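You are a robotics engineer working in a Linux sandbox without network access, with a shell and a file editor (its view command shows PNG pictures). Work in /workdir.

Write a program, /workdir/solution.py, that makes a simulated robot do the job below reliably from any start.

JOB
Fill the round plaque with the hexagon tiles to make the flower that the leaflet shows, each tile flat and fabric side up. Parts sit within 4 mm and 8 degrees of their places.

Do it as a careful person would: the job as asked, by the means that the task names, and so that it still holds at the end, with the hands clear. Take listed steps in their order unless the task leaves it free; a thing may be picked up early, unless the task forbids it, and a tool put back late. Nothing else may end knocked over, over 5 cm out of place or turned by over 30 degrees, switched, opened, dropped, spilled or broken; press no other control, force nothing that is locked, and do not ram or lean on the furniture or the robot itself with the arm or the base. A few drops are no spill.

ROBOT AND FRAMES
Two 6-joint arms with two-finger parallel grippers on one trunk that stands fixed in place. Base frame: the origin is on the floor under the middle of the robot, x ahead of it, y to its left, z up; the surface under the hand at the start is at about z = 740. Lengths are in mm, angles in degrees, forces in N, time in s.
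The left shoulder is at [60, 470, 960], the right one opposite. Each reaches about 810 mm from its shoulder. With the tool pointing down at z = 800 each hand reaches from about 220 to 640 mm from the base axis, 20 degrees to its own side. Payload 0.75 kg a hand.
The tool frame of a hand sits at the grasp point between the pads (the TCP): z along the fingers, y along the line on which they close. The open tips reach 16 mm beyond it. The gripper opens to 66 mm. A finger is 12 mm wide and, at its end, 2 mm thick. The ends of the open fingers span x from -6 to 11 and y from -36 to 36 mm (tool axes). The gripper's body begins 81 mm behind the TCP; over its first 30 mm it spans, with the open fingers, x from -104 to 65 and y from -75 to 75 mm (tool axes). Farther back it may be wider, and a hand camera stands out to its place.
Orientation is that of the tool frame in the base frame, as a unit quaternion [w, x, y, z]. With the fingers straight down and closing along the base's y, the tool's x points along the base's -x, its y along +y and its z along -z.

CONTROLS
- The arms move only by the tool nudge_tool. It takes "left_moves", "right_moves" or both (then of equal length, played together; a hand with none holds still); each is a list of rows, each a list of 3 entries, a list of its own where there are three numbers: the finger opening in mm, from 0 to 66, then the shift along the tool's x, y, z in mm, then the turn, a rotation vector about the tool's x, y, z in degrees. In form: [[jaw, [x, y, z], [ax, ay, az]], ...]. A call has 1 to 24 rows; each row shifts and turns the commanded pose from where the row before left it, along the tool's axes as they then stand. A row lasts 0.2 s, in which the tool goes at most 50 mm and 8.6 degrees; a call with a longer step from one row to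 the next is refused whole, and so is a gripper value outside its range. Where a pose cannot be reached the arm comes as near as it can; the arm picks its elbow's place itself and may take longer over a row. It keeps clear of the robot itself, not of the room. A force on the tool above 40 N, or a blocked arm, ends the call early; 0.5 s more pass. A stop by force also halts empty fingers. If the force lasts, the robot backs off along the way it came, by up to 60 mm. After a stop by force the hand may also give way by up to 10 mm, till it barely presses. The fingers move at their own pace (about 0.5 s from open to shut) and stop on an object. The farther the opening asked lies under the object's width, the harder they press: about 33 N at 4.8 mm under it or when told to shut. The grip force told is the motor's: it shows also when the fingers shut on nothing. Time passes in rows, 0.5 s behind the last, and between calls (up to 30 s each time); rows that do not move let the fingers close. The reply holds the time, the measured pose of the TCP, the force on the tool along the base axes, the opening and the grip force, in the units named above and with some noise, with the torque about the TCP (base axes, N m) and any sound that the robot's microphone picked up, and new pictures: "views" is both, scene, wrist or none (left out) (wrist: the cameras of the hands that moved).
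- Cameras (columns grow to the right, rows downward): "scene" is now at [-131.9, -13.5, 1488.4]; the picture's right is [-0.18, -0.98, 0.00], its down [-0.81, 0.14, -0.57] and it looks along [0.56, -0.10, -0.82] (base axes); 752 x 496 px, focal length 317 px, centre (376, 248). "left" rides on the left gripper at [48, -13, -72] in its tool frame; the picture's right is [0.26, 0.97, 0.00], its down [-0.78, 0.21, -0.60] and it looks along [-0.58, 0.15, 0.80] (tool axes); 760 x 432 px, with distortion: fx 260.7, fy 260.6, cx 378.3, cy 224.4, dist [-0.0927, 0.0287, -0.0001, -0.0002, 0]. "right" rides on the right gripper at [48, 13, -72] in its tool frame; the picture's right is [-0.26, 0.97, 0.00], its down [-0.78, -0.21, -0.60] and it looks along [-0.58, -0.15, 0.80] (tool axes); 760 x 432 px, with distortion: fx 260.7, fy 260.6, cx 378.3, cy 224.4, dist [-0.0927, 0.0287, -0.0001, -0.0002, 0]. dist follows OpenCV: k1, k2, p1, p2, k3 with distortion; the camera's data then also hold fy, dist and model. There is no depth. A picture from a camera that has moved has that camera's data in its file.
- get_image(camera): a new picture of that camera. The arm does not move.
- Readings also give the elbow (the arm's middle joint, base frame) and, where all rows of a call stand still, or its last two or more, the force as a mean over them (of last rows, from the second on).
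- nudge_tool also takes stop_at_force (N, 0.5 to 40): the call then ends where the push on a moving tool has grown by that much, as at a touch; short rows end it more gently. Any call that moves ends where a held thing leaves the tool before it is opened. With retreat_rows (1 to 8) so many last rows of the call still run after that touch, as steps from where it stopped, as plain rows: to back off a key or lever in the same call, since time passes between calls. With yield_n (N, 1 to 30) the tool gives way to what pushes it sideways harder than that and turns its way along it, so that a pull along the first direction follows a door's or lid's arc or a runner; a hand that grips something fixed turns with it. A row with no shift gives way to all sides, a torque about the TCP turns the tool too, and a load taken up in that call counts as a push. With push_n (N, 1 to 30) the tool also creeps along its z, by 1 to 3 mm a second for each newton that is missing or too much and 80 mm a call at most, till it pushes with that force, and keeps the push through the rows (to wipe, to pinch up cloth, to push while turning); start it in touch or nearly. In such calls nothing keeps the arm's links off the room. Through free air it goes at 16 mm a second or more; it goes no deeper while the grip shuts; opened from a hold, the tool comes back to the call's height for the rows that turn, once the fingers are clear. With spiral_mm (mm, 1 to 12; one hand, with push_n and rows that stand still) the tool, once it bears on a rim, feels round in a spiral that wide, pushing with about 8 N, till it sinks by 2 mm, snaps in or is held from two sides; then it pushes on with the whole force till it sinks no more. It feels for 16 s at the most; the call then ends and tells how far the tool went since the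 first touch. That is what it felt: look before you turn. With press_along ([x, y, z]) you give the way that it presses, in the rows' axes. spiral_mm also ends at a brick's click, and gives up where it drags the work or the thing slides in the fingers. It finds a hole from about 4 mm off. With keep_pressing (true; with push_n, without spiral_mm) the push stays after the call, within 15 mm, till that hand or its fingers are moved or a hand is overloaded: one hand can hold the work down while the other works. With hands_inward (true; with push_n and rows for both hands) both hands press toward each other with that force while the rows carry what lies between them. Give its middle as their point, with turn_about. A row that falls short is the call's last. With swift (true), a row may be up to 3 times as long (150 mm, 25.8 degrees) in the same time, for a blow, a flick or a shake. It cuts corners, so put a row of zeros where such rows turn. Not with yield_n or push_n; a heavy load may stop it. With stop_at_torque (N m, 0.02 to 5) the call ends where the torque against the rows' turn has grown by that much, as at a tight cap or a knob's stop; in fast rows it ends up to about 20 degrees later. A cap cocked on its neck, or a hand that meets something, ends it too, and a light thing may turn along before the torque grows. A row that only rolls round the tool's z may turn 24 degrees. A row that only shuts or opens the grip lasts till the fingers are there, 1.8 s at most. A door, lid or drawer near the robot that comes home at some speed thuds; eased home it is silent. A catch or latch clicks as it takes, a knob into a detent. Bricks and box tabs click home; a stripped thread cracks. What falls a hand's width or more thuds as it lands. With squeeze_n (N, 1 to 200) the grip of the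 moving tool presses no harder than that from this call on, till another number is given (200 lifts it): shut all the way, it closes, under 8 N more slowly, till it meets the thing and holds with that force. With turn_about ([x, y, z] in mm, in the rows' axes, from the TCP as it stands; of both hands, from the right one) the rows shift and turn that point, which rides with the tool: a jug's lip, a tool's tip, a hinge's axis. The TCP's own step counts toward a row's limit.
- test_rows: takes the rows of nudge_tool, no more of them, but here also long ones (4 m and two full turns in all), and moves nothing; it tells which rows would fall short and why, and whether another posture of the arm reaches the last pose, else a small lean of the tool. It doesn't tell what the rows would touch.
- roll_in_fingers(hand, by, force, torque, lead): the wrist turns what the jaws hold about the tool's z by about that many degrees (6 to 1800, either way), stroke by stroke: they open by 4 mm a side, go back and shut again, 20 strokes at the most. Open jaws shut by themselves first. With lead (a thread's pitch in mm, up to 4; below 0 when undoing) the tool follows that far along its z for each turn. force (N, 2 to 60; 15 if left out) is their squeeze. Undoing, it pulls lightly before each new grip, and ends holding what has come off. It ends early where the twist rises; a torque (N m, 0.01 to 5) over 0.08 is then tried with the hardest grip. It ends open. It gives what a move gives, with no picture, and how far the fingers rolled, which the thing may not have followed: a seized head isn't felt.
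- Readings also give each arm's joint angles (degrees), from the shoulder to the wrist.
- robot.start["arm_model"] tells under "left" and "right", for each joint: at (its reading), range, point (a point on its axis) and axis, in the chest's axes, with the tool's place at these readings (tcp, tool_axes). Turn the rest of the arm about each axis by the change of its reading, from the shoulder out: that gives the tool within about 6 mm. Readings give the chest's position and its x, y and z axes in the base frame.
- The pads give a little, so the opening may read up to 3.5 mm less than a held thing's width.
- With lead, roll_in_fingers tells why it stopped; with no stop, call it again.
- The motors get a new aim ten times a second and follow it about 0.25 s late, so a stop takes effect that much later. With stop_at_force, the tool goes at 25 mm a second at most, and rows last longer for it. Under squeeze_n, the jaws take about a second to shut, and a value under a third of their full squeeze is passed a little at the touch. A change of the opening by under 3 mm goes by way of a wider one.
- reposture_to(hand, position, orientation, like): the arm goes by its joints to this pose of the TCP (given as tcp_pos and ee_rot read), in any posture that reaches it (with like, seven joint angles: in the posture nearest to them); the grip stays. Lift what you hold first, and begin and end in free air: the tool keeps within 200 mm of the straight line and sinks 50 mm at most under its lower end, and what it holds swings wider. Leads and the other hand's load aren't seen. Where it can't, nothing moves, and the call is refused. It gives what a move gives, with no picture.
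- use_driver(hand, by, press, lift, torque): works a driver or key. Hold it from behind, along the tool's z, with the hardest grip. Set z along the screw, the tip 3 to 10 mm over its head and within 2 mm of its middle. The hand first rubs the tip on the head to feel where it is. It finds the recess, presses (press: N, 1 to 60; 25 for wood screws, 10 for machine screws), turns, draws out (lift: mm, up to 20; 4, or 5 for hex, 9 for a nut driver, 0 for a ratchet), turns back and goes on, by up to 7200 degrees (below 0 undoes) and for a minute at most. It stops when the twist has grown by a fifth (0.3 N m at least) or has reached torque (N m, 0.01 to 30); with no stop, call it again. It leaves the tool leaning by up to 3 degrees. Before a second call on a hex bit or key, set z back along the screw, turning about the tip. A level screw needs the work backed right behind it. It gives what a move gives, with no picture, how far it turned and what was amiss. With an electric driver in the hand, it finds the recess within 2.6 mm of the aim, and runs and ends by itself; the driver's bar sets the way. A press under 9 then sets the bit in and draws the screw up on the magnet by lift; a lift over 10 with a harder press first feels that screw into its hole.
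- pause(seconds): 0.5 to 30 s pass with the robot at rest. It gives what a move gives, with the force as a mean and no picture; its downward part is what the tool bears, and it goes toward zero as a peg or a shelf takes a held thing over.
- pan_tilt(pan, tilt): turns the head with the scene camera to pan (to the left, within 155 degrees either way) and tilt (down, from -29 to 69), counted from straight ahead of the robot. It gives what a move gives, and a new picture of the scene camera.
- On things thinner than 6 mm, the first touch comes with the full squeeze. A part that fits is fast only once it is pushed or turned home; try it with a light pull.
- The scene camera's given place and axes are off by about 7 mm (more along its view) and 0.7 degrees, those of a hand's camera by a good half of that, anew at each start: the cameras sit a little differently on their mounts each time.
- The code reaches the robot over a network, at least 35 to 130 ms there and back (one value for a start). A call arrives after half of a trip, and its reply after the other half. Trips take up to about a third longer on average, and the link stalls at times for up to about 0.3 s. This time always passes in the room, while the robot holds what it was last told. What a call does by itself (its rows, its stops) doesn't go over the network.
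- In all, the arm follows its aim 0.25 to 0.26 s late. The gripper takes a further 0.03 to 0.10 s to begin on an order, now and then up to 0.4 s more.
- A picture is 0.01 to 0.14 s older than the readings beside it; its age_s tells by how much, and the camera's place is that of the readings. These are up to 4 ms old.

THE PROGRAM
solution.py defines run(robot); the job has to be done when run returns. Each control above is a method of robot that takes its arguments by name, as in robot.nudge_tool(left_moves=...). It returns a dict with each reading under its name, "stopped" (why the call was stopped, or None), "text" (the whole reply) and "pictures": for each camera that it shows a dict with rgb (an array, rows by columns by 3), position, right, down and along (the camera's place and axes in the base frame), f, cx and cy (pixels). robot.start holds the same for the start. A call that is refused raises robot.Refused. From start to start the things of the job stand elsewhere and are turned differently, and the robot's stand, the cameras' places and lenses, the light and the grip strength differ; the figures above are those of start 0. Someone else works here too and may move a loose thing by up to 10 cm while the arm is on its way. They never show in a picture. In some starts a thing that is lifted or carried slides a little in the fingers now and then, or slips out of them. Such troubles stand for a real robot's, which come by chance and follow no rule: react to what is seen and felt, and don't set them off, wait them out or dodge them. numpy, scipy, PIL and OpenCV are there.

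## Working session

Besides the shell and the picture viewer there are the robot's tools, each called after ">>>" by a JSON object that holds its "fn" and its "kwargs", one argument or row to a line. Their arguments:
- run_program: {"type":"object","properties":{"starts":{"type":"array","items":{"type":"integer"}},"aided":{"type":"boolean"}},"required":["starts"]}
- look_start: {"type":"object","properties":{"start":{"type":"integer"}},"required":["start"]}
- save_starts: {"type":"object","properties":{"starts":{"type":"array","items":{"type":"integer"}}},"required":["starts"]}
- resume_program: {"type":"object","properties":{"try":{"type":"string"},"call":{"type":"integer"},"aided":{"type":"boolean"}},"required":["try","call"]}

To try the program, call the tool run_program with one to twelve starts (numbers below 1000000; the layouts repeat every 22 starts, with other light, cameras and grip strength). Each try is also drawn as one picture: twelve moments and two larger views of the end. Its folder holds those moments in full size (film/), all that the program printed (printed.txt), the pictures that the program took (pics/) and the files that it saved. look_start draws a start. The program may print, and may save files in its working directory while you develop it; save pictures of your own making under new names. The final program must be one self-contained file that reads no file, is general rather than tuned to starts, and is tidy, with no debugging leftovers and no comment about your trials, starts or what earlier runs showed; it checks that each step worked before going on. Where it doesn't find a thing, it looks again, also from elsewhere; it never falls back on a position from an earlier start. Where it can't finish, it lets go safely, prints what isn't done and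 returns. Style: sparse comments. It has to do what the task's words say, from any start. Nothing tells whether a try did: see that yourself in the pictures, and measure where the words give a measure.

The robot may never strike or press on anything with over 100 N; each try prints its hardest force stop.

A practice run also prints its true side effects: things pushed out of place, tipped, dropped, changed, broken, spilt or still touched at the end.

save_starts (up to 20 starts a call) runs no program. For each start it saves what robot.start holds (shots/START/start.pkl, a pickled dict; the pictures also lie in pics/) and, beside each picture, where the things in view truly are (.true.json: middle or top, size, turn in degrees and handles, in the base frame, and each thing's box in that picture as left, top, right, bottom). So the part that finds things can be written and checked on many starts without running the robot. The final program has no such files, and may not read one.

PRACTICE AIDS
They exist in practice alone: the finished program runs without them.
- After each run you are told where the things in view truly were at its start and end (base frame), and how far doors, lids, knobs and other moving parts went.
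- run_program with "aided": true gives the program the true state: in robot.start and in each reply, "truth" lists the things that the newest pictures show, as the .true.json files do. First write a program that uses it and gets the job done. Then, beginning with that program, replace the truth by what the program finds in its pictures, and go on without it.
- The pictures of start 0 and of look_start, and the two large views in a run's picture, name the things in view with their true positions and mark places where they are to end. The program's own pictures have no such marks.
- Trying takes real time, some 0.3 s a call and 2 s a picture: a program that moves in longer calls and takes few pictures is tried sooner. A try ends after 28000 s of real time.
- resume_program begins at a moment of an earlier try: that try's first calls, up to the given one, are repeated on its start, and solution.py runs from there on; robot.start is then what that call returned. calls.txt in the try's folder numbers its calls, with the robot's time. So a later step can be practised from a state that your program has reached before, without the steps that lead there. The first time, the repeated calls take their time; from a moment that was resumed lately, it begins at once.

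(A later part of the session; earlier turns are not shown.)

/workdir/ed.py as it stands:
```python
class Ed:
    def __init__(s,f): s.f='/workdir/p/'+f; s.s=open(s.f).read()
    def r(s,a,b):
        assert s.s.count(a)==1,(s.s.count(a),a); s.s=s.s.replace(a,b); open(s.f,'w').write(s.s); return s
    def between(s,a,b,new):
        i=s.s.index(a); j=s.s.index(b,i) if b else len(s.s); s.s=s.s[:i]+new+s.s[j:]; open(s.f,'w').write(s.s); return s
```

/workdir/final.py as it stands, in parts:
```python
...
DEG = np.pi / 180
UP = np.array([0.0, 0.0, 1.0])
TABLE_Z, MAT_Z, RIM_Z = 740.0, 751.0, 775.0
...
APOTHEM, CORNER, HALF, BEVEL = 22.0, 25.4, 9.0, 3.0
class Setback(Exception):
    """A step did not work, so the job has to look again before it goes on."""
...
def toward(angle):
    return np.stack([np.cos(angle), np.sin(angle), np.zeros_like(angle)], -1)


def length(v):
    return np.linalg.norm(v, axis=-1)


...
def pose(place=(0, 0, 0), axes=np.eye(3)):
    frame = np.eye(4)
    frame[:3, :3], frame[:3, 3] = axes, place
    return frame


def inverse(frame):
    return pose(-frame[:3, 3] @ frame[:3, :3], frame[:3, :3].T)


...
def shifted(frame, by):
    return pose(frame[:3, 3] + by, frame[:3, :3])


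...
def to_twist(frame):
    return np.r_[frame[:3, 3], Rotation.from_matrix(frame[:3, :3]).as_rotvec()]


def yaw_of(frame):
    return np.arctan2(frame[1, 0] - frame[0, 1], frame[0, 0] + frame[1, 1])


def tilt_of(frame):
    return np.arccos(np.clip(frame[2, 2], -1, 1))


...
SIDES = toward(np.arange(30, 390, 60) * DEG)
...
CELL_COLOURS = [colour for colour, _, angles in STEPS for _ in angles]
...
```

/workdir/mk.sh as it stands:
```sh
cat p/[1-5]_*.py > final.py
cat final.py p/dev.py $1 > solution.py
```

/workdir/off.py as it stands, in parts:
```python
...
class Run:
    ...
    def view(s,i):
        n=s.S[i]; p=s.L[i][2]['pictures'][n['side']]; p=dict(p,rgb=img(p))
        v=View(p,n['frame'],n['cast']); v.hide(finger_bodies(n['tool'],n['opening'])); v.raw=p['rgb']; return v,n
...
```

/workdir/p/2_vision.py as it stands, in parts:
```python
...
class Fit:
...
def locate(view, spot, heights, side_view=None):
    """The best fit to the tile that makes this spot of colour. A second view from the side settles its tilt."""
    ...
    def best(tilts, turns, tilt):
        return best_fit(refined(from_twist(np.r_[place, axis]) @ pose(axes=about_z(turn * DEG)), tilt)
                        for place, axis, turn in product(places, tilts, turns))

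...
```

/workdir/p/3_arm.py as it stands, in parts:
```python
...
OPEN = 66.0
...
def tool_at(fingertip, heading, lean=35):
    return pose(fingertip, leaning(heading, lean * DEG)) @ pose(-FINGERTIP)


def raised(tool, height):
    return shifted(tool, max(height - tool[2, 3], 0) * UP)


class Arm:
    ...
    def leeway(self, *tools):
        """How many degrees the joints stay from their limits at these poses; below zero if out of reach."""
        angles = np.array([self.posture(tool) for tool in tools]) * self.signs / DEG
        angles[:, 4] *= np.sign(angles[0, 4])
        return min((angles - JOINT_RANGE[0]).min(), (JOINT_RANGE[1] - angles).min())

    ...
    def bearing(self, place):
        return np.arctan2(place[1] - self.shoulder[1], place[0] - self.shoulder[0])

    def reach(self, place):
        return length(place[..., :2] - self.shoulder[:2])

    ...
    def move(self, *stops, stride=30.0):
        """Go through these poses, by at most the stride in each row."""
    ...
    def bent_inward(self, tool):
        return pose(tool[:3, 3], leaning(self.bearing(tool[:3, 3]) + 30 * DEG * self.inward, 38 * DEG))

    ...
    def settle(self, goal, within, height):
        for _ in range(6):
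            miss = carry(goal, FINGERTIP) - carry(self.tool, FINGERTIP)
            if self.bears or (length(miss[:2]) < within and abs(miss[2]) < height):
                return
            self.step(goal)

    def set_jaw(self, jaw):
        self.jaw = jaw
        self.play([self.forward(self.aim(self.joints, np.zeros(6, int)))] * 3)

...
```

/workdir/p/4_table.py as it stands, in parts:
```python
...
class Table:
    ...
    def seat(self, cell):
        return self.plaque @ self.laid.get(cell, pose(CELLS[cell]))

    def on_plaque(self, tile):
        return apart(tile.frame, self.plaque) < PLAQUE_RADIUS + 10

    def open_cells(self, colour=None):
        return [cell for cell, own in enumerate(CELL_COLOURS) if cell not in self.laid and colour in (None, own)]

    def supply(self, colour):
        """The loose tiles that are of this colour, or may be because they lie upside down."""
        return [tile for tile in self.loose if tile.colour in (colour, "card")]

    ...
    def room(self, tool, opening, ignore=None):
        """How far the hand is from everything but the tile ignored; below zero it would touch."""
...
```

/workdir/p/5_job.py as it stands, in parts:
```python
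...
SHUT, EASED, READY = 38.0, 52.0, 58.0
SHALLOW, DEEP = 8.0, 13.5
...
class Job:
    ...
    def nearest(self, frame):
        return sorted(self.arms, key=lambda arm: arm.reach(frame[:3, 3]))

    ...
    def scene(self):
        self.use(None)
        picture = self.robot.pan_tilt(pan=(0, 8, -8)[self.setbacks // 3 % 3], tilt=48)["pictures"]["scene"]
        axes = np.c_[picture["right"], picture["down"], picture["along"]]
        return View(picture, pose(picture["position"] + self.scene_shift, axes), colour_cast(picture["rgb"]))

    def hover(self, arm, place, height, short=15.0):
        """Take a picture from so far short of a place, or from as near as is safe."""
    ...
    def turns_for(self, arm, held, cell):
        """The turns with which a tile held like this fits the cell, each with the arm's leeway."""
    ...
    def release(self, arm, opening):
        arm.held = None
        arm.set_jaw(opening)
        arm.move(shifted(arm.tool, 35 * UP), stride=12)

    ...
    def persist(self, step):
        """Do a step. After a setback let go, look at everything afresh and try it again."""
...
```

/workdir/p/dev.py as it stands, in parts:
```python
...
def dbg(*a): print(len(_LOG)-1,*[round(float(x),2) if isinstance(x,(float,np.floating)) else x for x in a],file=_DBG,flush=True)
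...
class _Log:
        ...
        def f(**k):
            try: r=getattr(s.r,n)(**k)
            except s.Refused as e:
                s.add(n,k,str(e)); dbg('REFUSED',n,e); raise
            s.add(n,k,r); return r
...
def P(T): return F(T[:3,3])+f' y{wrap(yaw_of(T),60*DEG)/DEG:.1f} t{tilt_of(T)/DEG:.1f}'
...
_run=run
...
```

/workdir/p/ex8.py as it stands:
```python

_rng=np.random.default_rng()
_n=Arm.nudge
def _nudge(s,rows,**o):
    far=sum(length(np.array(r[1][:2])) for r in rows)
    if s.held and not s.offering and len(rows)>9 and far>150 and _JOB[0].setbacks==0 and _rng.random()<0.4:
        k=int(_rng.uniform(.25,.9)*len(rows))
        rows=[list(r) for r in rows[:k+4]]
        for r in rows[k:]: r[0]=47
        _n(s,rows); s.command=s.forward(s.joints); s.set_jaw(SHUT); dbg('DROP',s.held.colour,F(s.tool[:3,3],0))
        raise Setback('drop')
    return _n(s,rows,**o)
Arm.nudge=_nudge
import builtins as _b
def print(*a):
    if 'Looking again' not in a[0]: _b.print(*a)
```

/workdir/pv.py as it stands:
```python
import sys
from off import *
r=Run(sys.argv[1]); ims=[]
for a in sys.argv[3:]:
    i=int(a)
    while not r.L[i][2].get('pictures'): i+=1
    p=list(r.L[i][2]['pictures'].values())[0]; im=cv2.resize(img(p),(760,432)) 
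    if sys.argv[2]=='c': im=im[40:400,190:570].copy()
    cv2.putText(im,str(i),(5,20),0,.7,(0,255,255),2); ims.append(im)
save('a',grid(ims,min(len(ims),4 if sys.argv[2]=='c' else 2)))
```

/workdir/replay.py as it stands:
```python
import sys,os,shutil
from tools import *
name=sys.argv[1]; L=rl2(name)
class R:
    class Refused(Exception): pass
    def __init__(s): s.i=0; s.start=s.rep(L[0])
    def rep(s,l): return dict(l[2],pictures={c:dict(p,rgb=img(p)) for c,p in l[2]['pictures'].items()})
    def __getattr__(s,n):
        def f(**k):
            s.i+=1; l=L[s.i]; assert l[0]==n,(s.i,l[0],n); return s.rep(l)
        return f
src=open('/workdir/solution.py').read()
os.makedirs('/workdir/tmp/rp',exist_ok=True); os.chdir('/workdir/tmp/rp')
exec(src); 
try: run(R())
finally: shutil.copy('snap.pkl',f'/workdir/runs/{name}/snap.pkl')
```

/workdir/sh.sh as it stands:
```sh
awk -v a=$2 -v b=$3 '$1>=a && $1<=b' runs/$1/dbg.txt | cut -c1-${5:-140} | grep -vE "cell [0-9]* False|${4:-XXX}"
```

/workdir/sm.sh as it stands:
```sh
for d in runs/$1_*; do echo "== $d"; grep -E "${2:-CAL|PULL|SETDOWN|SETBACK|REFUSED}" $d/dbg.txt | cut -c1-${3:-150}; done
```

>>> {"fn": "run_program", "kwargs": {
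  "starts": [9,13,19,2]
}}

```text
start 9: the program crashed; ended at 12 s after 5 calls; force stops 0; side effects: none; picture: runs/020_start9/film.png
truly, at the start (base frame, mm): hexagon tile middle [706.0, 192.0, 760.0], turned -15.0 degrees; hexagon tile middle [752.0, -426.0, 756.0], turned -37.0 degrees; hexagon tile middle [583.0, 171.0, 760.0], turned 58.0 degrees; hexagon tile middle [453.0, -452.0, 760.0], turned 73.0 degrees; hexagon tile middle [450.0, -375.0, 760.0], turned -74.0 degrees; hexagon tile middle [525.0, -421.0, 760.0], turned 163.0 degrees; hexagon tile middle [731.0, 279.0, 760.0], turned 6.0 degrees; hexagon tile middle [360.0, 181.0, 749.0], turned -159.0 degrees; hexagon tile middle [468.0, 349.0, 755.0], turned -92.0 degrees; hexagon tile middle [451.0, -292.0, 760.0], turned -86.0 degrees; hexagon tile middle [359.0, -163.0, 749.0], turned 68.0 degrees; hexagon tile middle [392.0, 93.0, 755.0], turned -71.0 degrees; hexagon tile middle [633.0, 306.0, 760.0], turned 3.0 degrees; hexagon tile middle [390.0, 266.0, 755.0], turned -85.0 degrees; hexagon tile middle [512.0, 90.0, 760.0], turned -102.0 degrees; hexagon tile middle [661.0, -458.0, 760.0], turned -164.0 degrees
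truly, at the end (base frame, mm): hexagon tile middle [706.0, 192.0, 760.0], turned -15.0 degrees; hexagon tile middle [752.0, -426.0, 756.0], turned -37.0 degrees; hexagon tile middle [583.0, 171.0, 760.0], turned 58.0 degrees; hexagon tile middle [453.0, -452.0, 760.0], turned 73.0 degrees; hexagon tile middle [450.0, -375.0, 760.0], turned -74.0 degrees; hexagon tile middle [525.0, -421.0, 760.0], turned 163.0 degrees; hexagon tile middle [731.0, 279.0, 760.0], turned 6.0 degrees; hexagon tile middle [360.0, 181.0, 749.0], turned -159.0 degrees; hexagon tile middle [468.0, 349.0, 755.0], turned -92.0 degrees; hexagon tile middle [451.0, -292.0, 760.0], turned -86.0 degrees; hexagon tile middle [359.0, -163.0, 749.0], turned 68.0 degrees; hexagon tile middle [392.0, 93.0, 755.0], turned -71.0 degrees; hexagon tile middle [633.0, 306.0, 760.0], turned 3.0 degrees; hexagon tile middle [390.0, 266.0, 755.0], turned -85.0 degrees; hexagon tile middle [512.0, 90.0, 760.0], turned -102.0 degrees; hexagon tile middle [661.0, -458.0, 760.0], turned -164.0 degrees
Traceback (most recent call last):
  File "solution.py", line 1558, in run
    try: _run(_Log(robot))
         ~~~~^^^^^^^^^^^^^
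  File "solution.py", line 1482, in run
    job.work()
    ~~~~~~~~^^
  File "solution.py", line 1469, in work
    self.persist(self.calibrate)
    ~~~~~~~~~~~~^^^^^^^^^^^^^^^^
  File "solution.py", line 1463, in persist
    return step()
  File "solution.py", line 1515, in new
    try: r=old(*a,**k)
           ~~~^^^^^^^^
  File "solution.py", line 973, in calibrate
    arm.travel(tool_at((*over[:2], height), bearing + aside * DEG * arm.inward))
    ~~~~~~~~~~^^^^^^^^^^^^^^^^^^^^^^^^^^^^^^^^^^^^^^^^^^^^^^^^^^^^^^^^^^^^^^^^^^
  File "solution.py", line 685, in travel
    self.move(raised(tool, TRAVEL_Z - 10), *(swing if apart(tool, goal) > 100 else ()),
    ~~~~~~~~~^^^^^^^^^^^^^^^^^^^^^^^^^^^^^^^^^^^^^^^^^^^^^^^^^^^^^^^^^^^^^^^^^^^^^^^^^^
  File "solution.py", line 1519, in new
    if after: after(r,*a,**k)
              ~~~~~^^^^^^^^^^
  File "solution.py", line 1526, in <lambda>
    for _n in ('move','step'): _hook(Arm,_n,None,lambda r,s,*a,n=_n,**k:dbg('    ',s.side[0],n,_LOG[-1][2].get('time_s'),F(carry(a[-1],FINGERTIP)),'err',F(carry(s.tool,FINGERTIP)-carry(a[-1],FINGERTIP)),'F',_LOG[-1][2].get(s.side+'_wrist_force'),s.opening))
                                                                        ~~~^^^^^^^^^^^^^^^^^^^^^^^^^^^^^^^^^^^^^^^^^^^^^^^^^^^^^^^^^^^^^^^^^^^^^^^^^^^^^^^^^^^^^^^^^^^^^^^^^^^^^^^^^^^^^^^^^^^^^^^^^^^^^^^^^^^^^^^^^^^^^^^^^^^^^^^^^^^^^^^^^^^^^^^^^^^^^^^^^^^^^
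  File "solution.py", line 1495, in dbg
    def dbg(*a): print(len(_LOG)-1,*[round(float(x),2) if isinstance(x,(float,np.floating)) else x for x in a],file=_DBG,flush=True)
                 ~~~~~^^^^^^^^^^^^^^^^^^^^^^^^^^^^^^^^^^^^^^^^^^^^^^^^^^^^^^^^^^^^^^^^^^^^^^^^^^^^^^^^^^^^^^^^^^^^^^^^^^^^^^^^^^^^^^
TypeError: print() got an unexpected keyword argument 'file'

start 13: the program crashed; ended at 12 s after 4 calls; force stops 0; side effects: none; picture: runs/020_start13/film.png
truly, at the start (base frame, mm): hexagon tile middle [742.0, 286.0, 759.0], turned -128.0 degrees; hexagon tile middle [463.0, -469.0, 760.0], turned -155.0 degrees; hexagon tile middle [369.0, 15.0, 749.0], turned 157.0 degrees; hexagon tile middle [543.0, -372.0, 760.0], turned 42.0 degrees; hexagon tile middle [454.0, -296.0, 760.0], turned -138.0 degrees; hexagon tile middle [364.0, -291.0, 749.0], turned 174.0 degrees; hexagon tile middle [667.0, 396.0, 755.0], turned 164.0 degrees; hexagon tile middle [468.0, 291.0, 760.0], turned 115.0 degrees; hexagon tile middle [359.0, 262.0, 749.0], turned 136.0 degrees; hexagon tile middle [647.0, -307.0, 760.0], turned 139.0 degrees; hexagon tile middle [661.0, -499.0, 755.0], turned 158.0 degrees; hexagon tile middle [653.0, 119.0, 760.0], turned -173.0 degrees; hexagon tile middle [582.0, 359.0, 760.0], turned -55.0 degrees; hexagon tile middle [455.0, 184.0, 760.0], turned 6.0 degrees; hexagon tile middle [361.0, 166.0, 749.0], turned -142.0 degrees; hexagon tile middle [530.0, -232.0, 760.0], turned -166.0 degrees
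truly, at the end (base frame, mm): hexagon tile middle [742.0, 286.0, 759.0], turned -128.0 degrees; hexagon tile middle [463.0, -469.0, 760.0], turned -155.0 degrees; hexagon tile middle [369.0, 15.0, 749.0], turned 157.0 degrees; hexagon tile middle [543.0, -372.0, 760.0], turned 42.0 degrees; hexagon tile middle [454.0, -296.0, 760.0], turned -138.0 degrees; hexagon tile middle [364.0, -291.0, 749.0], turned 174.0 degrees; hexagon tile middle [667.0, 396.0, 755.0], turned 164.0 degrees; hexagon tile middle [468.0, 291.0, 760.0], turned 115.0 degrees; hexagon tile middle [359.0, 262.0, 749.0], turned 136.0 degrees; hexagon tile middle [647.0, -307.0, 760.0], turned 139.0 degrees; hexagon tile middle [661.0, -499.0, 755.0], turned 158.0 degrees; hexagon tile middle [653.0, 119.0, 760.0], turned -173.0 degrees; hexagon tile middle [582.0, 359.0, 760.0], turned -55.0 degrees; hexagon tile middle [455.0, 184.0, 760.0], turned 6.0 degrees; hexagon tile middle [361.0, 166.0, 749.0], turned -142.0 degrees; hexagon tile middle [530.0, -232.0, 760.0], turned -166.0 degrees
Traceback (most recent call last):
  File "solution.py", line 1558, in run
    try: _run(_Log(robot))
         ~~~~^^^^^^^^^^^^^
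  File "solution.py", line 1482, in run
    job.work()
    ~~~~~~~~^^
  File "solution.py", line 1469, in work
    self.persist(self.calibrate)
    ~~~~~~~~~~~~^^^^^^^^^^^^^^^^
  File "solution.py", line 1463, in persist
    return step()
  File "solution.py", line 1515, in new
    try: r=old(*a,**k)
           ~~~^^^^^^^^
  File "solution.py", line 973, in calibrate
    arm.travel(tool_at((*over[:2], height), bearing + aside * DEG * arm.inward))
    ~~~~~~~~~~^^^^^^^^^^^^^^^^^^^^^^^^^^^^^^^^^^^^^^^^^^^^^^^^^^^^^^^^^^^^^^^^^^
  File "solution.py", line 685, in travel
    self.move(raised(tool, TRAVEL_Z - 10), *(swing if apart(tool, goal) > 100 else ()),
    ~~~~~~~~~^^^^^^^^^^^^^^^^^^^^^^^^^^^^^^^^^^^^^^^^^^^^^^^^^^^^^^^^^^^^^^^^^^^^^^^^^^
  File "solution.py", line 1519, in new
    if after: after(r,*a,**k)
              ~~~~~^^^^^^^^^^
  File "solution.py", line 1526, in <lambda>
    for _n in ('move','step'): _hook(Arm,_n,None,lambda r,s,*a,n=_n,**k:dbg('    ',s.side[0],n,_LOG[-1][2].get('time_s'),F(carry(a[-1],FINGERTIP)),'err',F(carry(s.tool,FINGERTIP)-carry(a[-1],FINGERTIP)),'F',_LOG[-1][2].get(s.side+'_wrist_force'),s.opening))
                                                                        ~~~^^^^^^^^^^^^^^^^^^^^^^^^^^^^^^^^^^^^^^^^^^^^^^^^^^^^^^^^^^^^^^^^^^^^^^^^^^^^^^^^^^^^^^^^^^^^^^^^^^^^^^^^^^^^^^^^^^^^^^^^^^^^^^^^^^^^^^^^^^^^^^^^^^^^^^^^^^^^^^^^^^^^^^^^^^^^^^^^^^^^^
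  File "solution.py", line 1495, in dbg
    def dbg(*a): print(len(_LOG)-1,*[round(float(x),2) if isinstance(x,(float,np.floating)) else x for x in a],file=_DBG,flush=True)
                 ~~~~~^^^^^^^^^^^^^^^^^^^^^^^^^^^^^^^^^^^^^^^^^^^^^^^^^^^^^^^^^^^^^^^^^^^^^^^^^^^^^^^^^^^^^^^^^^^^^^^^^^^^^^^^^^^^^^
TypeError: print() got an unexpected keyword argument 'file'

start 19: the program crashed; ended at 12 s after 5 calls; force stops 0; side effects: none; picture: runs/020_start19/film.png
truly, at the start (base frame, mm): hexagon tile middle [695.0, 317.0, 760.0], turned 64.0 degrees; hexagon tile middle [746.0, -318.0, 757.0], turned 69.0 degrees; hexagon tile middle [522.0, 115.0, 760.0], turned 95.0 degrees; hexagon tile middle [751.0, -414.0, 756.0], turned -125.0 degrees; hexagon tile middle [372.0, -112.0, 749.0], turned -98.0 degrees; hexagon tile middle [437.0, -425.0, 760.0], turned -128.0 degrees; hexagon tile middle [561.0, 205.0, 760.0], turned 173.0 degrees; hexagon tile middle [656.0, 228.0, 760.0], turned -146.0 degrees; hexagon tile middle [466.0, 387.0, 758.0], turned 180.0 degrees; hexagon tile middle [605.0, -430.0, 760.0], turned 149.0 degrees; hexagon tile middle [670.0, -243.0, 760.0], turned 86.0 degrees; hexagon tile middle [396.0, 374.0, 757.0], turned 157.0 degrees; hexagon tile middle [614.0, 373.0, 760.0], turned -46.0 degrees; hexagon tile middle [356.0, 45.0, 749.0], turned -97.0 degrees; hexagon tile middle [439.0, 262.0, 760.0], turned -133.0 degrees; hexagon tile middle [373.0, -225.0, 749.0], turned -162.0 degrees
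truly, at the end (base frame, mm): hexagon tile middle [695.0, 317.0, 760.0], turned 64.0 degrees; hexagon tile middle [746.0, -318.0, 757.0], turned 69.0 degrees; hexagon tile middle [522.0, 115.0, 760.0], turned 95.0 degrees; hexagon tile middle [751.0, -414.0, 756.0], turned -125.0 degrees; hexagon tile middle [372.0, -112.0, 749.0], turned -98.0 degrees; hexagon tile middle [437.0, -425.0, 760.0], turned -128.0 degrees; hexagon tile middle [561.0, 205.0, 760.0], turned 173.0 degrees; hexagon tile middle [656.0, 228.0, 760.0], turned -146.0 degrees; hexagon tile middle [466.0, 387.0, 758.0], turned 180.0 degrees; hexagon tile middle [605.0, -430.0, 760.0], turned 149.0 degrees; hexagon tile middle [670.0, -243.0, 760.0], turned 86.0 degrees; hexagon tile middle [396.0, 374.0, 757.0], turned 157.0 degrees; hexagon tile middle [614.0, 373.0, 760.0], turned -46.0 degrees; hexagon tile middle [356.0, 45.0, 749.0], turned -97.0 degrees; hexagon tile middle [439.0, 262.0, 760.0], turned -133.0 degrees; hexagon tile middle [373.0, -225.0, 749.0], turned -162.0 degrees
Traceback (most recent call last):
  File "solution.py", line 1558, in run
    try: _run(_Log(robot))
         ~~~~^^^^^^^^^^^^^
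  File "solution.py", line 1482, in run
    job.work()
    ~~~~~~~~^^
  File "solution.py", line 1469, in work
    self.persist(self.calibrate)
    ~~~~~~~~~~~~^^^^^^^^^^^^^^^^
  File "solution.py", line 1463, in persist
    return step()
  File "solution.py", line 1515, in new
    try: r=old(*a,**k)
           ~~~^^^^^^^^
  File "solution.py", line 973, in calibrate
    arm.travel(tool_at((*over[:2], height), bearing + aside * DEG * arm.inward))
    ~~~~~~~~~~^^^^^^^^^^^^^^^^^^^^^^^^^^^^^^^^^^^^^^^^^^^^^^^^^^^^^^^^^^^^^^^^^^
  File "solution.py", line 685, in travel
    self.move(raised(tool, TRAVEL_Z - 10), *(swing if apart(tool, goal) > 100 else ()),
    ~~~~~~~~~^^^^^^^^^^^^^^^^^^^^^^^^^^^^^^^^^^^^^^^^^^^^^^^^^^^^^^^^^^^^^^^^^^^^^^^^^^
  File "solution.py", line 1519, in new
    if after: after(r,*a,**k)
              ~~~~~^^^^^^^^^^
  File "solution.py", line 1526, in <lambda>
    for _n in ('move','step'): _hook(Arm,_n,None,lambda r,s,*a,n=_n,**k:dbg('    ',s.side[0],n,_LOG[-1][2].get('time_s'),F(carry(a[-1],FINGERTIP)),'err',F(carry(s.tool,FINGERTIP)-carry(a[-1],FINGERTIP)),'F',_LOG[-1][2].get(s.side+'_wrist_force'),s.opening))
                                                                        ~~~^^^^^^^^^^^^^^^^^^^^^^^^^^^^^^^^^^^^^^^^^^^^^^^^^^^^^^^^^^^^^^^^^^^^^^^^^^^^^^^^^^^^^^^^^^^^^^^^^^^^^^^^^^^^^^^^^^^^^^^^^^^^^^^^^^^^^^^^^^^^^^^^^^^^^^^^^^^^^^^^^^^^^^^^^^^^^^^^^^^^^
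  File "solution.py", line 1495, in dbg
    def dbg(*a): print(len(_LOG)-1,*[round(float(x),2) if isinstance(x,(float,np.floating)) else x for x in a],file=_DBG,flush=True)
                 ~~~~~^^^^^^^^^^^^^^^^^^^^^^^^^^^^^^^^^^^^^^^^^^^^^^^^^^^^^^^^^^^^^^^^^^^^^^^^^^^^^^^^^^^^^^^^^^^^^^^^^^^^^^^^^^^^^^
TypeError: print() got an unexpected keyword argument 'file'

start 2: the program crashed; ended at 11 s after 4 calls; force stops 0; side effects: none; picture: runs/020_start2/film.png
truly, at the start (base frame, mm): hexagon tile middle [574.0, 294.0, 760.0], turned -180.0 degrees; hexagon tile middle [632.0, -140.0, 760.0], turned -71.0 degrees; hexagon tile middle [362.0, 207.0, 749.0], turned 36.0 degrees; hexagon tile middle [745.0, -237.0, 757.0], turned -113.0 degrees; hexagon tile middle [539.0, -331.0, 760.0], turned 32.0 degrees; hexagon tile middle [609.0, -227.0, 760.0], turned -64.0 degrees; hexagon tile middle [492.0, 316.0, 760.0], turned 105.0 degrees; hexagon tile middle [635.0, 463.0, 760.0], turned -51.0 degrees; hexagon tile middle [736.0, 413.0, 760.0], turned 163.0 degrees; hexagon tile middle [360.0, -85.0, 749.0], turned 130.0 degrees; hexagon tile middle [693.0, -356.0, 760.0], turned -20.0 degrees; hexagon tile middle [692.0, 231.0, 760.0], turned -46.0 degrees; hexagon tile middle [532.0, 410.0, 760.0], turned -74.0 degrees; hexagon tile middle [420.0, 423.0, 760.0], turned 88.0 degrees; hexagon tile middle [360.0, 346.0, 749.0], turned 85.0 degrees; hexagon tile middle [445.0, -145.0, 760.0], turned -64.0 degrees
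truly, at the end (base frame, mm): hexagon tile middle [574.0, 294.0, 760.0], turned -180.0 degrees; hexagon tile middle [632.0, -140.0, 760.0], turned -71.0 degrees; hexagon tile middle [362.0, 207.0, 749.0], turned 36.0 degrees; hexagon tile middle [745.0, -237.0, 757.0], turned -113.0 degrees; hexagon tile middle [539.0, -331.0, 760.0], turned 32.0 degrees; hexagon tile middle [609.0, -227.0, 760.0], turned -64.0 degrees; hexagon tile middle [492.0, 316.0, 760.0], turned 105.0 degrees; hexagon tile middle [635.0, 463.0, 760.0], turned -51.0 degrees; hexagon tile middle [736.0, 413.0, 760.0], turned 163.0 degrees; hexagon tile middle [360.0, -85.0, 749.0], turned 130.0 degrees; hexagon tile middle [693.0, -356.0, 760.0], turned -20.0 degrees; hexagon tile middle [692.0, 231.0, 760.0], turned -46.0 degrees; hexagon tile middle [532.0, 410.0, 760.0], turned -74.0 degrees; hexagon tile middle [420.0, 423.0, 760.0], turned 88.0 degrees; hexagon tile middle [360.0, 346.0, 749.0], turned 85.0 degrees; hexagon tile middle [445.0, -145.0, 760.0], turned -64.0 degrees
Traceback (most recent call last):
  File "solution.py", line 1558, in run
    try: _run(_Log(robot))
         ~~~~^^^^^^^^^^^^^
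  File "solution.py", line 1482, in run
    job.work()
    ~~~~~~~~^^
  File "solution.py", line 1469, in work
    self.persist(self.calibrate)
    ~~~~~~~~~~~~^^^^^^^^^^^^^^^^
  File "solution.py", line 1463, in persist
    return step()
  File "solution.py", line 1515, in new
    try: r=old(*a,**k)
           ~~~^^^^^^^^
  File "solution.py", line 973, in calibrate
    arm.travel(tool_at((*over[:2], height), bearing + aside * DEG * arm.inward))
    ~~~~~~~~~~^^^^^^^^^^^^^^^^^^^^^^^^^^^^^^^^^^^^^^^^^^^^^^^^^^^^^^^^^^^^^^^^^^
  File "solution.py", line 685, in travel
    self.move(raised(tool, TRAVEL_Z - 10), *(swing if apart(tool, goal) > 100 else ()),
    ~~~~~~~~~^^^^^^^^^^^^^^^^^^^^^^^^^^^^^^^^^^^^^^^^^^^^^^^^^^^^^^^^^^^^^^^^^^^^^^^^^^
  File "solution.py", line 1519, in new
    if after: after(r,*a,**k)
              ~~~~~^^^^^^^^^^
  File "solution.py", line 1526, in <lambda>
    for _n in ('move','step'): _hook(Arm,_n,None,lambda r,s,*a,n=_n,**k:dbg('    ',s.side[0],n,_LOG[-1][2].get('time_s'),F(carry(a[-1],FINGERTIP)),'err',F(carry(s.tool,FINGERTIP)-carry(a[-1],FINGERTIP)),'F',_LOG[-1][2].get(s.side+'_wrist_force'),s.opening))
                                                                        ~~~^^^^^^^^^^^^^^^^^^^^^^^^^^^^^^^^^^^^^^^^^^^^^^^^^^^^^^^^^^^^^^^^^^^^^^^^^^^^^^^^^^^^^^^^^^^^^^^^^^^^^^^^^^^^^^^^^^^^^^^^^^^^^^^^^^^^^^^^^^^^^^^^^^^^^^^^^^^^^^^^^^^^^^^^^^^^^^^^^^^^^
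  File "solution.py", line 1495, in dbg
    def dbg(*a): print(len(_LOG)-1,*[round(float(x),2) if isinstance(x,(float,np.floating)) else x for x in a],file=_DBG,flush=True)
                 ~~~~~^^^^^^^^^^^^^^^^^^^^^^^^^^^^^^^^^^^^^^^^^^^^^^^^^^^^^^^^^^^^^^^^^^^^^^^^^^^^^^^^^^^^^^^^^^^^^^^^^^^^^^^^^^^^^^
TypeError: print() got an unexpected keyword argument 'file'
```

```bash
cd /workdir && sh sm.sh 020 "SETBACK|DROP|TURNED" 90 | grep -v " drop "
```

```text
== runs/020_start13
== runs/020_start19
== runs/020_start2
== runs/020_start9
```

```bash
cd /workdir && python - <<'E'
from ed import Ed
Ed('ex8.py').between('import builtins',None,'')
Ed('dev.py').r('''    try: _run(_Log(robot))
''','''    try: _run(_Log(robot))
    except Exception as e:
        raise RuntimeError(repr(e)+' '.join(f'{f.name}:{f.lineno}' for f in __import__('traceback').extract_tb(e.__traceback__) if f.name!='new')) from None
''')
E
sh mk.sh p/ex8.py; python replay.py 019_start9 2>&1 | tail -1; head -c 600 tmp/rp/dbg.txt | tail -c 200
```

```text
RuntimeError: KeyError('right')run:1558 run:1482 work:1471 persist:1463 lay_next:1444 deliver:1302 pick:1115 hover:958 look:593
5, -0.5] 66.0
14      r move 31.4 [538.0 -111.0 880.0] err [-2.4 3.7 -0.3] F [-5.1, -3.7, 1.0] 66.0
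16      r move 34.5 [464.9 -131.4 850.0] err [0.9 -0.5 -0.7] F [1.0, 0.5, 2.0] 66.0
18      r move 3
```

>>> {"fn": "run_program", "kwargs": {
  "starts": [9,13,19]
}}

```text
start 9: the program ran to its end; ended at 1711 s after 958 calls; force stops 0; side effects: none; picture: runs/021_start9/film.png
truly, at the start (base frame, mm): hexagon tile middle [706.0, 192.0, 760.0], turned -15.0 degrees; hexagon tile middle [752.0, -426.0, 756.0], turned -37.0 degrees; hexagon tile middle [583.0, 171.0, 760.0], turned 58.0 degrees; hexagon tile middle [453.0, -452.0, 760.0], turned 73.0 degrees; hexagon tile middle [450.0, -375.0, 760.0], turned -74.0 degrees; hexagon tile middle [525.0, -421.0, 760.0], turned 163.0 degrees; hexagon tile middle [731.0, 279.0, 760.0], turned 6.0 degrees; hexagon tile middle [360.0, 181.0, 749.0], turned -159.0 degrees; hexagon tile middle [468.0, 349.0, 755.0], turned -92.0 degrees; hexagon tile middle [451.0, -292.0, 760.0], turned -86.0 degrees; hexagon tile middle [359.0, -163.0, 749.0], turned 68.0 degrees; hexagon tile middle [392.0, 93.0, 755.0], turned -71.0 degrees; hexagon tile middle [633.0, 306.0, 760.0], turned 3.0 degrees; hexagon tile middle [390.0, 266.0, 755.0], turned -85.0 degrees; hexagon tile middle [512.0, 90.0, 760.0], turned -102.0 degrees; hexagon tile middle [661.0, -458.0, 760.0], turned -164.0 degrees
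truly, at the end (base frame, mm): hexagon tile middle [544.0, -11.0, 776.0], turned -30.0 degrees; hexagon tile middle [622.0, -146.0, 776.0], turned 30.0 degrees; hexagon tile middle [466.0, -56.0, 776.0], turned 30.0 degrees; hexagon tile middle [622.0, -56.0, 776.0], turned 150.0 degrees; hexagon tile middle [544.0, -191.0, 776.0], turned 30.0 degrees; hexagon tile middle [466.0, -146.0, 776.0], turned 150.0 degrees; hexagon tile middle [505.0, -33.0, 776.0], turned -30.0 degrees; hexagon tile middle [466.0, -101.0, 776.0], turned -90.0 degrees; hexagon tile middle [582.0, -34.0, 776.0], turned 90.0 degrees; hexagon tile middle [622.0, -101.0, 776.0], turned -90.0 degrees; hexagon tile middle [505.0, -168.0, 776.0], turned 90.0 degrees; hexagon tile middle [582.0, -168.0, 776.0], turned -90.0 degrees; hexagon tile middle [505.0, -79.0, 776.0], turned -30.0 degrees; hexagon tile middle [544.0, -146.0, 776.0], turned 30.0 degrees; hexagon tile middle [584.0, -78.0, 776.0], turned -150.0 degrees; hexagon tile middle [506.0, -123.0, 776.0], turned -90.0 degrees
Looking again: drop.
Looking again: the green tile is not where it was.
Looking again: the tile cannot be laid as it sits in the fingers.
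Looking again: drop.
Looking again: drop.
Looking again: drop.
Looking again: drop.
Looking again: drop.
Looking again: drop.
Looking again: drop.
Looking again: drop.
Looking again: drop.
Looking again: drop.
Looking again: the pink tile is not where it was.
Looking again: the pink tile is not where it was.

start 13: the program ran to its end; ended at 788 s after 418 calls; force stops 0; side effects: none; picture: runs/021_start13/film.png
truly, at the start (base frame, mm): hexagon tile middle [742.0, 286.0, 759.0], turned -128.0 degrees; hexagon tile middle [463.0, -469.0, 760.0], turned -155.0 degrees; hexagon tile middle [369.0, 15.0, 749.0], turned 157.0 degrees; hexagon tile middle [543.0, -372.0, 760.0], turned 42.0 degrees; hexagon tile middle [454.0, -296.0, 760.0], turned -138.0 degrees; hexagon tile middle [364.0, -291.0, 749.0], turned 174.0 degrees; hexagon tile middle [667.0, 396.0, 755.0], turned 164.0 degrees; hexagon tile middle [468.0, 291.0, 760.0], turned 115.0 degrees; hexagon tile middle [359.0, 262.0, 749.0], turned 136.0 degrees; hexagon tile middle [647.0, -307.0, 760.0], turned 139.0 degrees; hexagon tile middle [661.0, -499.0, 755.0], turned 158.0 degrees; hexagon tile middle [653.0, 119.0, 760.0], turned -173.0 degrees; hexagon tile middle [582.0, 359.0, 760.0], turned -55.0 degrees; hexagon tile middle [455.0, 184.0, 760.0], turned 6.0 degrees; hexagon tile middle [361.0, 166.0, 749.0], turned -142.0 degrees; hexagon tile middle [530.0, -232.0, 760.0], turned -166.0 degrees
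truly, at the end (base frame, mm): hexagon tile middle [461.0, -7.0, 794.0], turned -149.0 degrees; hexagon tile middle [531.0, -148.0, 776.0], turned -31.0 degrees; hexagon tile middle [454.0, -13.0, 776.0], turned -150.0 degrees; hexagon tile middle [609.0, -14.0, 776.0], turned 150.0 degrees; hexagon tile middle [531.0, 31.0, 776.0], turned -150.0 degrees; hexagon tile middle [609.0, -103.0, 776.0], turned 150.0 degrees; hexagon tile middle [667.0, 396.0, 755.0], turned 164.0 degrees; hexagon tile middle [468.0, 291.0, 760.0], turned 114.0 degrees; hexagon tile middle [359.0, 262.0, 749.0], turned 136.0 degrees; hexagon tile middle [647.0, -307.0, 760.0], turned 139.0 degrees; hexagon tile middle [661.0, -499.0, 755.0], turned 158.0 degrees; hexagon tile middle [653.0, 119.0, 760.0], turned -173.0 degrees; hexagon tile middle [582.0, 359.0, 760.0], turned -55.0 degrees; hexagon tile middle [455.0, 184.0, 760.0], turned 6.0 degrees; hexagon tile middle [361.0, 166.0, 749.0], turned -142.0 degrees; hexagon tile middle [530.0, -232.0, 760.0], turned -166.0 degrees
Looking again: drop.
Looking again: the green tile is not where it was.
Looking again: the green tile is not where it was.
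Looking again: no green tile is to be seen.
Looking again: no green tile is to be seen.
Looking again: no green tile is to be seen.
Looking again: the green tile is not where it was.
Looking again: the green tile is not where it was.
Looking again: no green tile is to be seen.
Looking again: no green tile is to be seen.
Giving up: too many setbacks in a row.
Not done: green, blue, blue, blue, blue, blue, blue, red, red, red, pink, pink, pink, yellow

start 19: the program ran to its end; ended at 1321 s after 833 calls; force stops 0; side effects: none; picture: runs/021_start19/film.png
truly, at the start (base frame, mm): hexagon tile middle [695.0, 317.0, 760.0], turned 64.0 degrees; hexagon tile middle [746.0, -318.0, 757.0], turned 69.0 degrees; hexagon tile middle [522.0, 115.0, 760.0], turned 95.0 degrees; hexagon tile middle [751.0, -414.0, 756.0], turned -125.0 degrees; hexagon tile middle [372.0, -112.0, 749.0], turned -98.0 degrees; hexagon tile middle [437.0, -425.0, 760.0], turned -128.0 degrees; hexagon tile middle [561.0, 205.0, 760.0], turned 173.0 degrees; hexagon tile middle [656.0, 228.0, 760.0], turned -146.0 degrees; hexagon tile middle [466.0, 387.0, 758.0], turned 180.0 degrees; hexagon tile middle [605.0, -430.0, 760.0], turned 149.0 degrees; hexagon tile middle [670.0, -243.0, 760.0], turned 86.0 degrees; hexagon tile middle [396.0, 374.0, 757.0], turned 157.0 degrees; hexagon tile middle [614.0, 373.0, 760.0], turned -46.0 degrees; hexagon tile middle [356.0, 45.0, 749.0], turned -97.0 degrees; hexagon tile middle [439.0, 262.0, 760.0], turned -133.0 degrees; hexagon tile middle [373.0, -225.0, 749.0], turned -162.0 degrees
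truly, at the end (base frame, mm): hexagon tile middle [450.0, -107.0, 776.0], turned 30.0 degrees; hexagon tile middle [528.0, 28.0, 776.0], turned 90.0 degrees; hexagon tile middle [450.0, -17.0, 776.0], turned 31.0 degrees; hexagon tile middle [528.0, -152.0, 776.0], turned -90.0 degrees; hexagon tile middle [606.0, -107.0, 776.0], turned -30.0 degrees; hexagon tile middle [606.0, -17.0, 776.0], turned -30.0 degrees; hexagon tile middle [567.0, 6.0, 776.0], turned -150.0 degrees; hexagon tile middle [489.0, -129.0, 776.0], turned -150.0 degrees; hexagon tile middle [489.0, 6.0, 776.0], turned 90.0 degrees; hexagon tile middle [606.0, -62.0, 776.0], turned -90.0 degrees; hexagon tile middle [567.0, -129.0, 776.0], turned 90.0 degrees; hexagon tile middle [450.0, -61.0, 776.0], turned 150.0 degrees; hexagon tile middle [489.0, -38.0, 776.0], turned -30.0 degrees; hexagon tile middle [529.0, -108.0, 776.0], turned -150.0 degrees; hexagon tile middle [567.0, -38.0, 776.0], turned -150.0 degrees; hexagon tile middle [567.0, -85.0, 776.0], turned 150.0 degrees
Looking again: drop.
Looking again: the left arm fell short.
Looking again: drop.
Looking again: drop.
Looking again: drop.
Looking again: drop.
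Looking again: drop.
Looking again: drop.
Looking again: the yellow tile is not where it was.
```

```bash
cd /workdir && sh sm.sh 021 "SETBACK|DROP|TURNED" 90 | grep -v " drop "
```

```text
== runs/021_start13
191 DROP green [433 -85 837]
204 SETBACK pick the green tile is not where it was 0 0.00
219 SETBACK pick the green tile is not where it was 38 0.73
252 SETBACK next_task no green tile is to be seen 11 0.22
285 SETBACK next_task no green tile is to be seen 11 0.46
318 SETBACK next_task no green tile is to be seen 11 0.44
333 SETBACK pick the green tile is not where it was 39 0.74
348 SETBACK pick the green tile is not where it was 39 0.75
381 SETBACK next_task no green tile is to be seen 8 0.16
414 SETBACK next_task no green tile is to be seen 10 0.19
== runs/021_start19
104 DROP green [448 -107 828]
257 SETBACK move the left arm fell short 37 0.72
348 DROP blue [530 138 836]
404 DROP blue [683 -462 902]
468 DROP blue [549 20 837]
584 DROP red [560 142 838]
661 DROP pink [441 37 840]
763 DROP yellow [526 -76 832]
776 SETBACK pick the yellow tile is not where it was 9 0.31
== runs/021_start9
67 DROP green [456 -158 864]
85 SETBACK follow the green tile is not where it was 0 0.00
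114 SETBACK lay the tile cannot be laid as it sits in the fingers 123 0.80
195 DROP green [450 -59 838]
246 DROP green [630 -308 820]
293 DROP green [529 -13 833]
434 DROP blue [566 -26 838]
489 TURNED blue
512 DROP blue [571 -184 832]
580 DROP red [488 -79 831]
636 TURNED red
704 DROP red [322 79 841]
748 DROP pink [493 -135 840]
796 DROP pink [521 85 849]
848 DROP pink [489 -138 844]
862 SETBACK pick the pink tile is not where it was 20 0.68
876 SETBACK pick the pink tile is not where it was 12 0.29
```

```bash
cd /workdir && sh sh.sh 021_start13 195 219 "move|step|SURVEY|LET_GO" 120 | grep -v "cell [01345]"; sh sh.sh 021_start19 250 257 "cell|locate" 150;  sh sh.sh 021_start9 108 114 "cell|locate|move|step" 150; python - <<'E'
from off import *
r=Run('021_start19'); print([ (k,v) for k,v in r.L[257][2].items() if 'reach' in k or k=='left_joint angles'], r.L[256][2]['left_joint angles'])
E
python pv.py 021_start13 c 196 200 204 219
```

```text
196 INSPECT
199   plaque [529.7 -64.8 775.0] y-0.6 t0.3 h202 s0.82
199    locate pink [405.4 -54.9 805.8] y12.7 t47.0 h23 s0.75
202   plaque [530.1 -64.6 775.0] y-1.0 t0.1 h178 s0.79
202 INSPECT done [3, 6, 7, 8, 9, 10, 11, 12, 13, 14, 15, 16, 17, 18] [-10.6 -8.3 0.0]
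202 PICK right green [795.0 -171.0 762.0] y0.0 t0.0 3
204 SETBACK pick the green tile is not where it was 0 0.00
209 INSPECT
212   plaque [530.3 -64.5 774.9] y-0.9 t0.1 h209 s0.86
215   plaque [530.5 -64.8 774.8] y-1.0 t0.1 h181 s0.82
215    locate green [460.8 -12.5 793.8] y-0.1 t0.0 h34 s0.72
215 INSPECT done [3, 6, 7, 8, 9, 10, 11, 12, 13, 14, 15, 16, 17, 18] [-10.6 -8.3 0.0]
217   plaque [530.3 -65.3 775.5] y-0.9 t0.1 h138 s0.74
217 PICK right green [460.8 -12.5 793.8] y-0.1 t0.0 3
219    locate pink [371.3 -77.4 747.0] y20.7 t0.0 h40 s0.77
219 SETBACK pick the green tile is not where it was 38 0.73
250      r move 384.7 [531.9 22.9 815.2] err [0.9 -0.6 -0.2] F [3.2, 1.8, -3.5] 51.4
251   plaque [530.9 -67.7 775.4] y-0.2 t0.1 h63 s0.60
251 LAID 1 [0.7 -0.1 0.0] y-0.1 t0.0 h42 s0.87
251 PICK left blue [387.0 372.0 762.0] y0.0 t0.0 8
252      r move 390.3 [431.9 -638.2 977.1] err [0.6 -1.1 1.0] F [3.7, -3.2, -1.4] 51.4
253      l move 393.4 [385.7 372.4 825.0] err [2.7 -1.4 1.8] F [0.8, 0.2, 2.3] 65.7
255      l move 395.9 [401.8 370.8 792.1] err [2.0 -0.5 0.5] F [0.8, 0.4, 2.0] 65.7
256    LOC2 blue [401.0 370.3 755.0] y8.2 t19.3 h42 s0.82
256   follow [401.0 370.3 755.0] y8.2 t19.3 h42 s0.82
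257 SETBACK move the left arm fell short 37 0.72
257 LET_GO
108   held [1.0 0.0 0.3 0.9 14.1 0.3] h31 s0.86 42.6
108 LAY right 5 green
110   held [1.0 0.0 0.2 0.3 14.5 -0.1] h29 s0.84 42.6
110   plaque [534.1 -108.5 774.8] y-0.1 t0.2 h137 s0.86 off [-0.3 0.3 37.6] y-0.3 t0.8
112   held [1.8 0.5 -1.2 0.1 15.8 0.5] h28 s0.76 42.6
112   plaque [533.9 -108.2 775.2] y-0.1 t0.2 h134 s0.85 off [-1.8 1.3 9.5] y0.4 t1.7
114   held [2.4 1.0 -1.9 -2.7 17.9 -0.5] h22 s0.64 42.6
114   plaque [534.0 -108.5 774.8] y-0.2 t0.2 h123 s0.80 off [-3.4 2.6 0.9] y-0.9 t3.7
114 SETBACK lay the tile cannot be laid as it sits in the fingers 123 0.80
114 LET_GO
[('left_joint angles', [16.4, 12.5, 0.0, 148.3, 174.5, 20.4, -4.7]), ('left hand out of reach, approached as far as the arm can', 'row 6 (row 6: joint 4 at its end (1 is at the shoulder); short by 5.0 mm and 3.0 degrees)')] [4.5, 12.4, 0.0, 142.8, 100.3, 22.6, 27.8]
```

View /workdir/tmp/a.png

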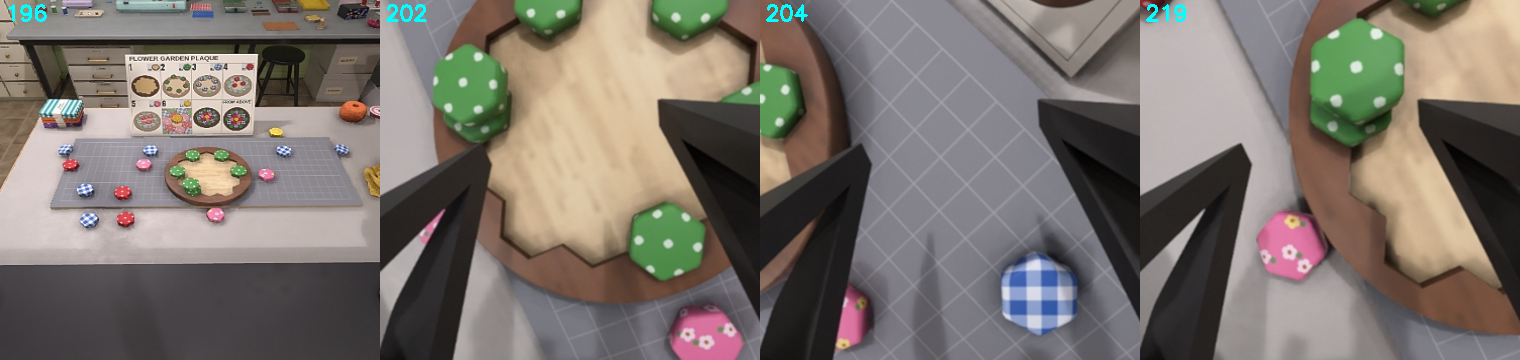

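```bash
cd /workdir && python - <<'E'
from ed import Ed
Ed('3_arm.py').r("[110, 69, 170, 174, 104, 174]","[110, 69, 170, 171, 104, 172]")
e=Ed('4_table.py')
e.r('''            if any(CELL_COLOURS[cell] == spot.colour
                   and length(np.cross(self.seat(cell)[:3, 3] + 6 * UP - view.eye, sight)) < 10 for cell in self.laid):
                continue
''','''            tops = [self.seat(cell)[:3, 3] + 6 * UP for cell in self.laid if CELL_COLOURS[cell] == spot.colour]
            if any(length(np.cross(top - view.eye, sight)) < 10 for top in tops) and not self.lacks(spot.colour):
                continue
''')
e.r('''    def survey(self, view):''','''    def lacks(self, colour):
        return sum(not self.on_plaque(tile) for tile in self.supply(colour)) < len(self.open_cells(colour))

    def survey(self, view):''')
e=Ed('5_job.py')
e.r("tool_at((0, 0, 0), 0.0, 36) @ held","tool_at((0, 0, 0), 0.0) @ held")
e.r("max(roll, pitch - 4, yaw) > 11","max(roll, pitch - 2, yaw) > 11")
e.r('''            if not self.turns_for(arm, arm.held.frame, cell):
                raise Setback("the tile cannot be laid as it sits in the fingers")
''','''            if length(to_twist(inverse(gripped) @ arm.held.frame)[3:]) > 12 * DEG:
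                raise Setback("the tile has turned in the fingers")
''')
e.r('''        turns = self.turns_for(arm, arm.held.frame, cell)
''','''        gripped = arm.held.frame
        turns = self.turns_for(arm, gripped, cell)
''')
e.r('''        lean = min(range(22, 43, 2),''','''        lean = min(range(10, 43, 2),''')
e.r('''                cost = least + extra + 20 * (self.fumbled and depth == SHALLOW)
                tool = level @ tool_at((-back * (turn % 60 == 0), 0, HALF - depth), 0.0, lean)
''','''                tool = level @ tool_at((-back * (turn % 60 == 0), 0, HALF - depth), 0.0, lean)
                slant = np.arccos(-tool[:3, 2] @ tile.frame[:3, 2]) / DEG
                cost = least + extra + 20 * (self.fumbled and depth == SHALLOW) + max(slant - 47, 0)
''')
e=Ed('2_vision.py')
e.r('''    return tilted if tilted.share > level.share + 0.05 else level
''','''    found = tilted if tilted.share > level.share + 0.05 else level
    if found.share < 0.7:
        steep = best(np.vstack([50 * DEG * SIDES, 85 * DEG * toward(np.arange(12) * 30 * DEG)]), (0, 30), 12)
        if steep.share > max(found.share + 0.1, 0.6) and steep.hits > found.hits:
            return steep
    return found
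''')
E
cat > p/ex9.py <<'E'

def _work(s):
    s.persist(s.calibrate); tb=s.table
    n=0
    for t in list(tb.loose):
        a=s.nearest(t.frame)[0]
        if not 430<a.reach(t.frame[:3,3])<640 or n>5: continue
        v=s.hover(a,t.frame[:3,3],825,30); f=locate(v,t,[757]).frame
        if tilt_of(f)>3*DEG or f[2,3]<755: continue
        b=a.bearing(f[:3,3]); h=min((yaw_of(f)+k*DEG for k in range(-330,330,60)),key=lambda h:abs(h-b-50*DEG*a.inward))
        g=tool_at(f[:3,3]-2*UP,h,-36)@pose((-4,0,0))
        if tb.room(g,66,t)<3: continue
        opts=[]
        for asd in ((25,40,60) if n%2 else (110,90,70)):
            e=tool_at(f[:3,3],b+asd*DEG*a.inward,54); e=shifted(e,np.r_[f[:2,3],MAT_Z+21]-(e@inverse(g)@f)[:3,3])
            if tb.room(e,66,t)>1 and a.leeway(e,shifted(e,60*UP))>3: opts.append(e)
        if not opts or a.leeway(g,shifted(g,70*UP))<3: continue
        e=opts[0]
        a.move(shifted(g,70*UP)); a.move(shifted(g,3*UP),stride=10); a.settle(g,1,1); a.set_jaw(SHUT); a.move(shifted(g,70*UP),shifted(e,60*UP)); a.move(shifted(e,4*UP),stride=6); a.move(e,stride=2)
        s.release(a,OPEN); a.move(a.bent_inward(raised(a.tool,850))); n+=1; dbg('STOOD',t.colour,P(e@inverse(g)@f))
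    tb.survey(s.scene())
    for _ in range(38):
        s.persist(s.lay_next)
        if not tb.open_cells(): break
Job.work=_work
E
sh mk.sh p/ex9.py; python -c "import final"
```

```text
(no output)
```

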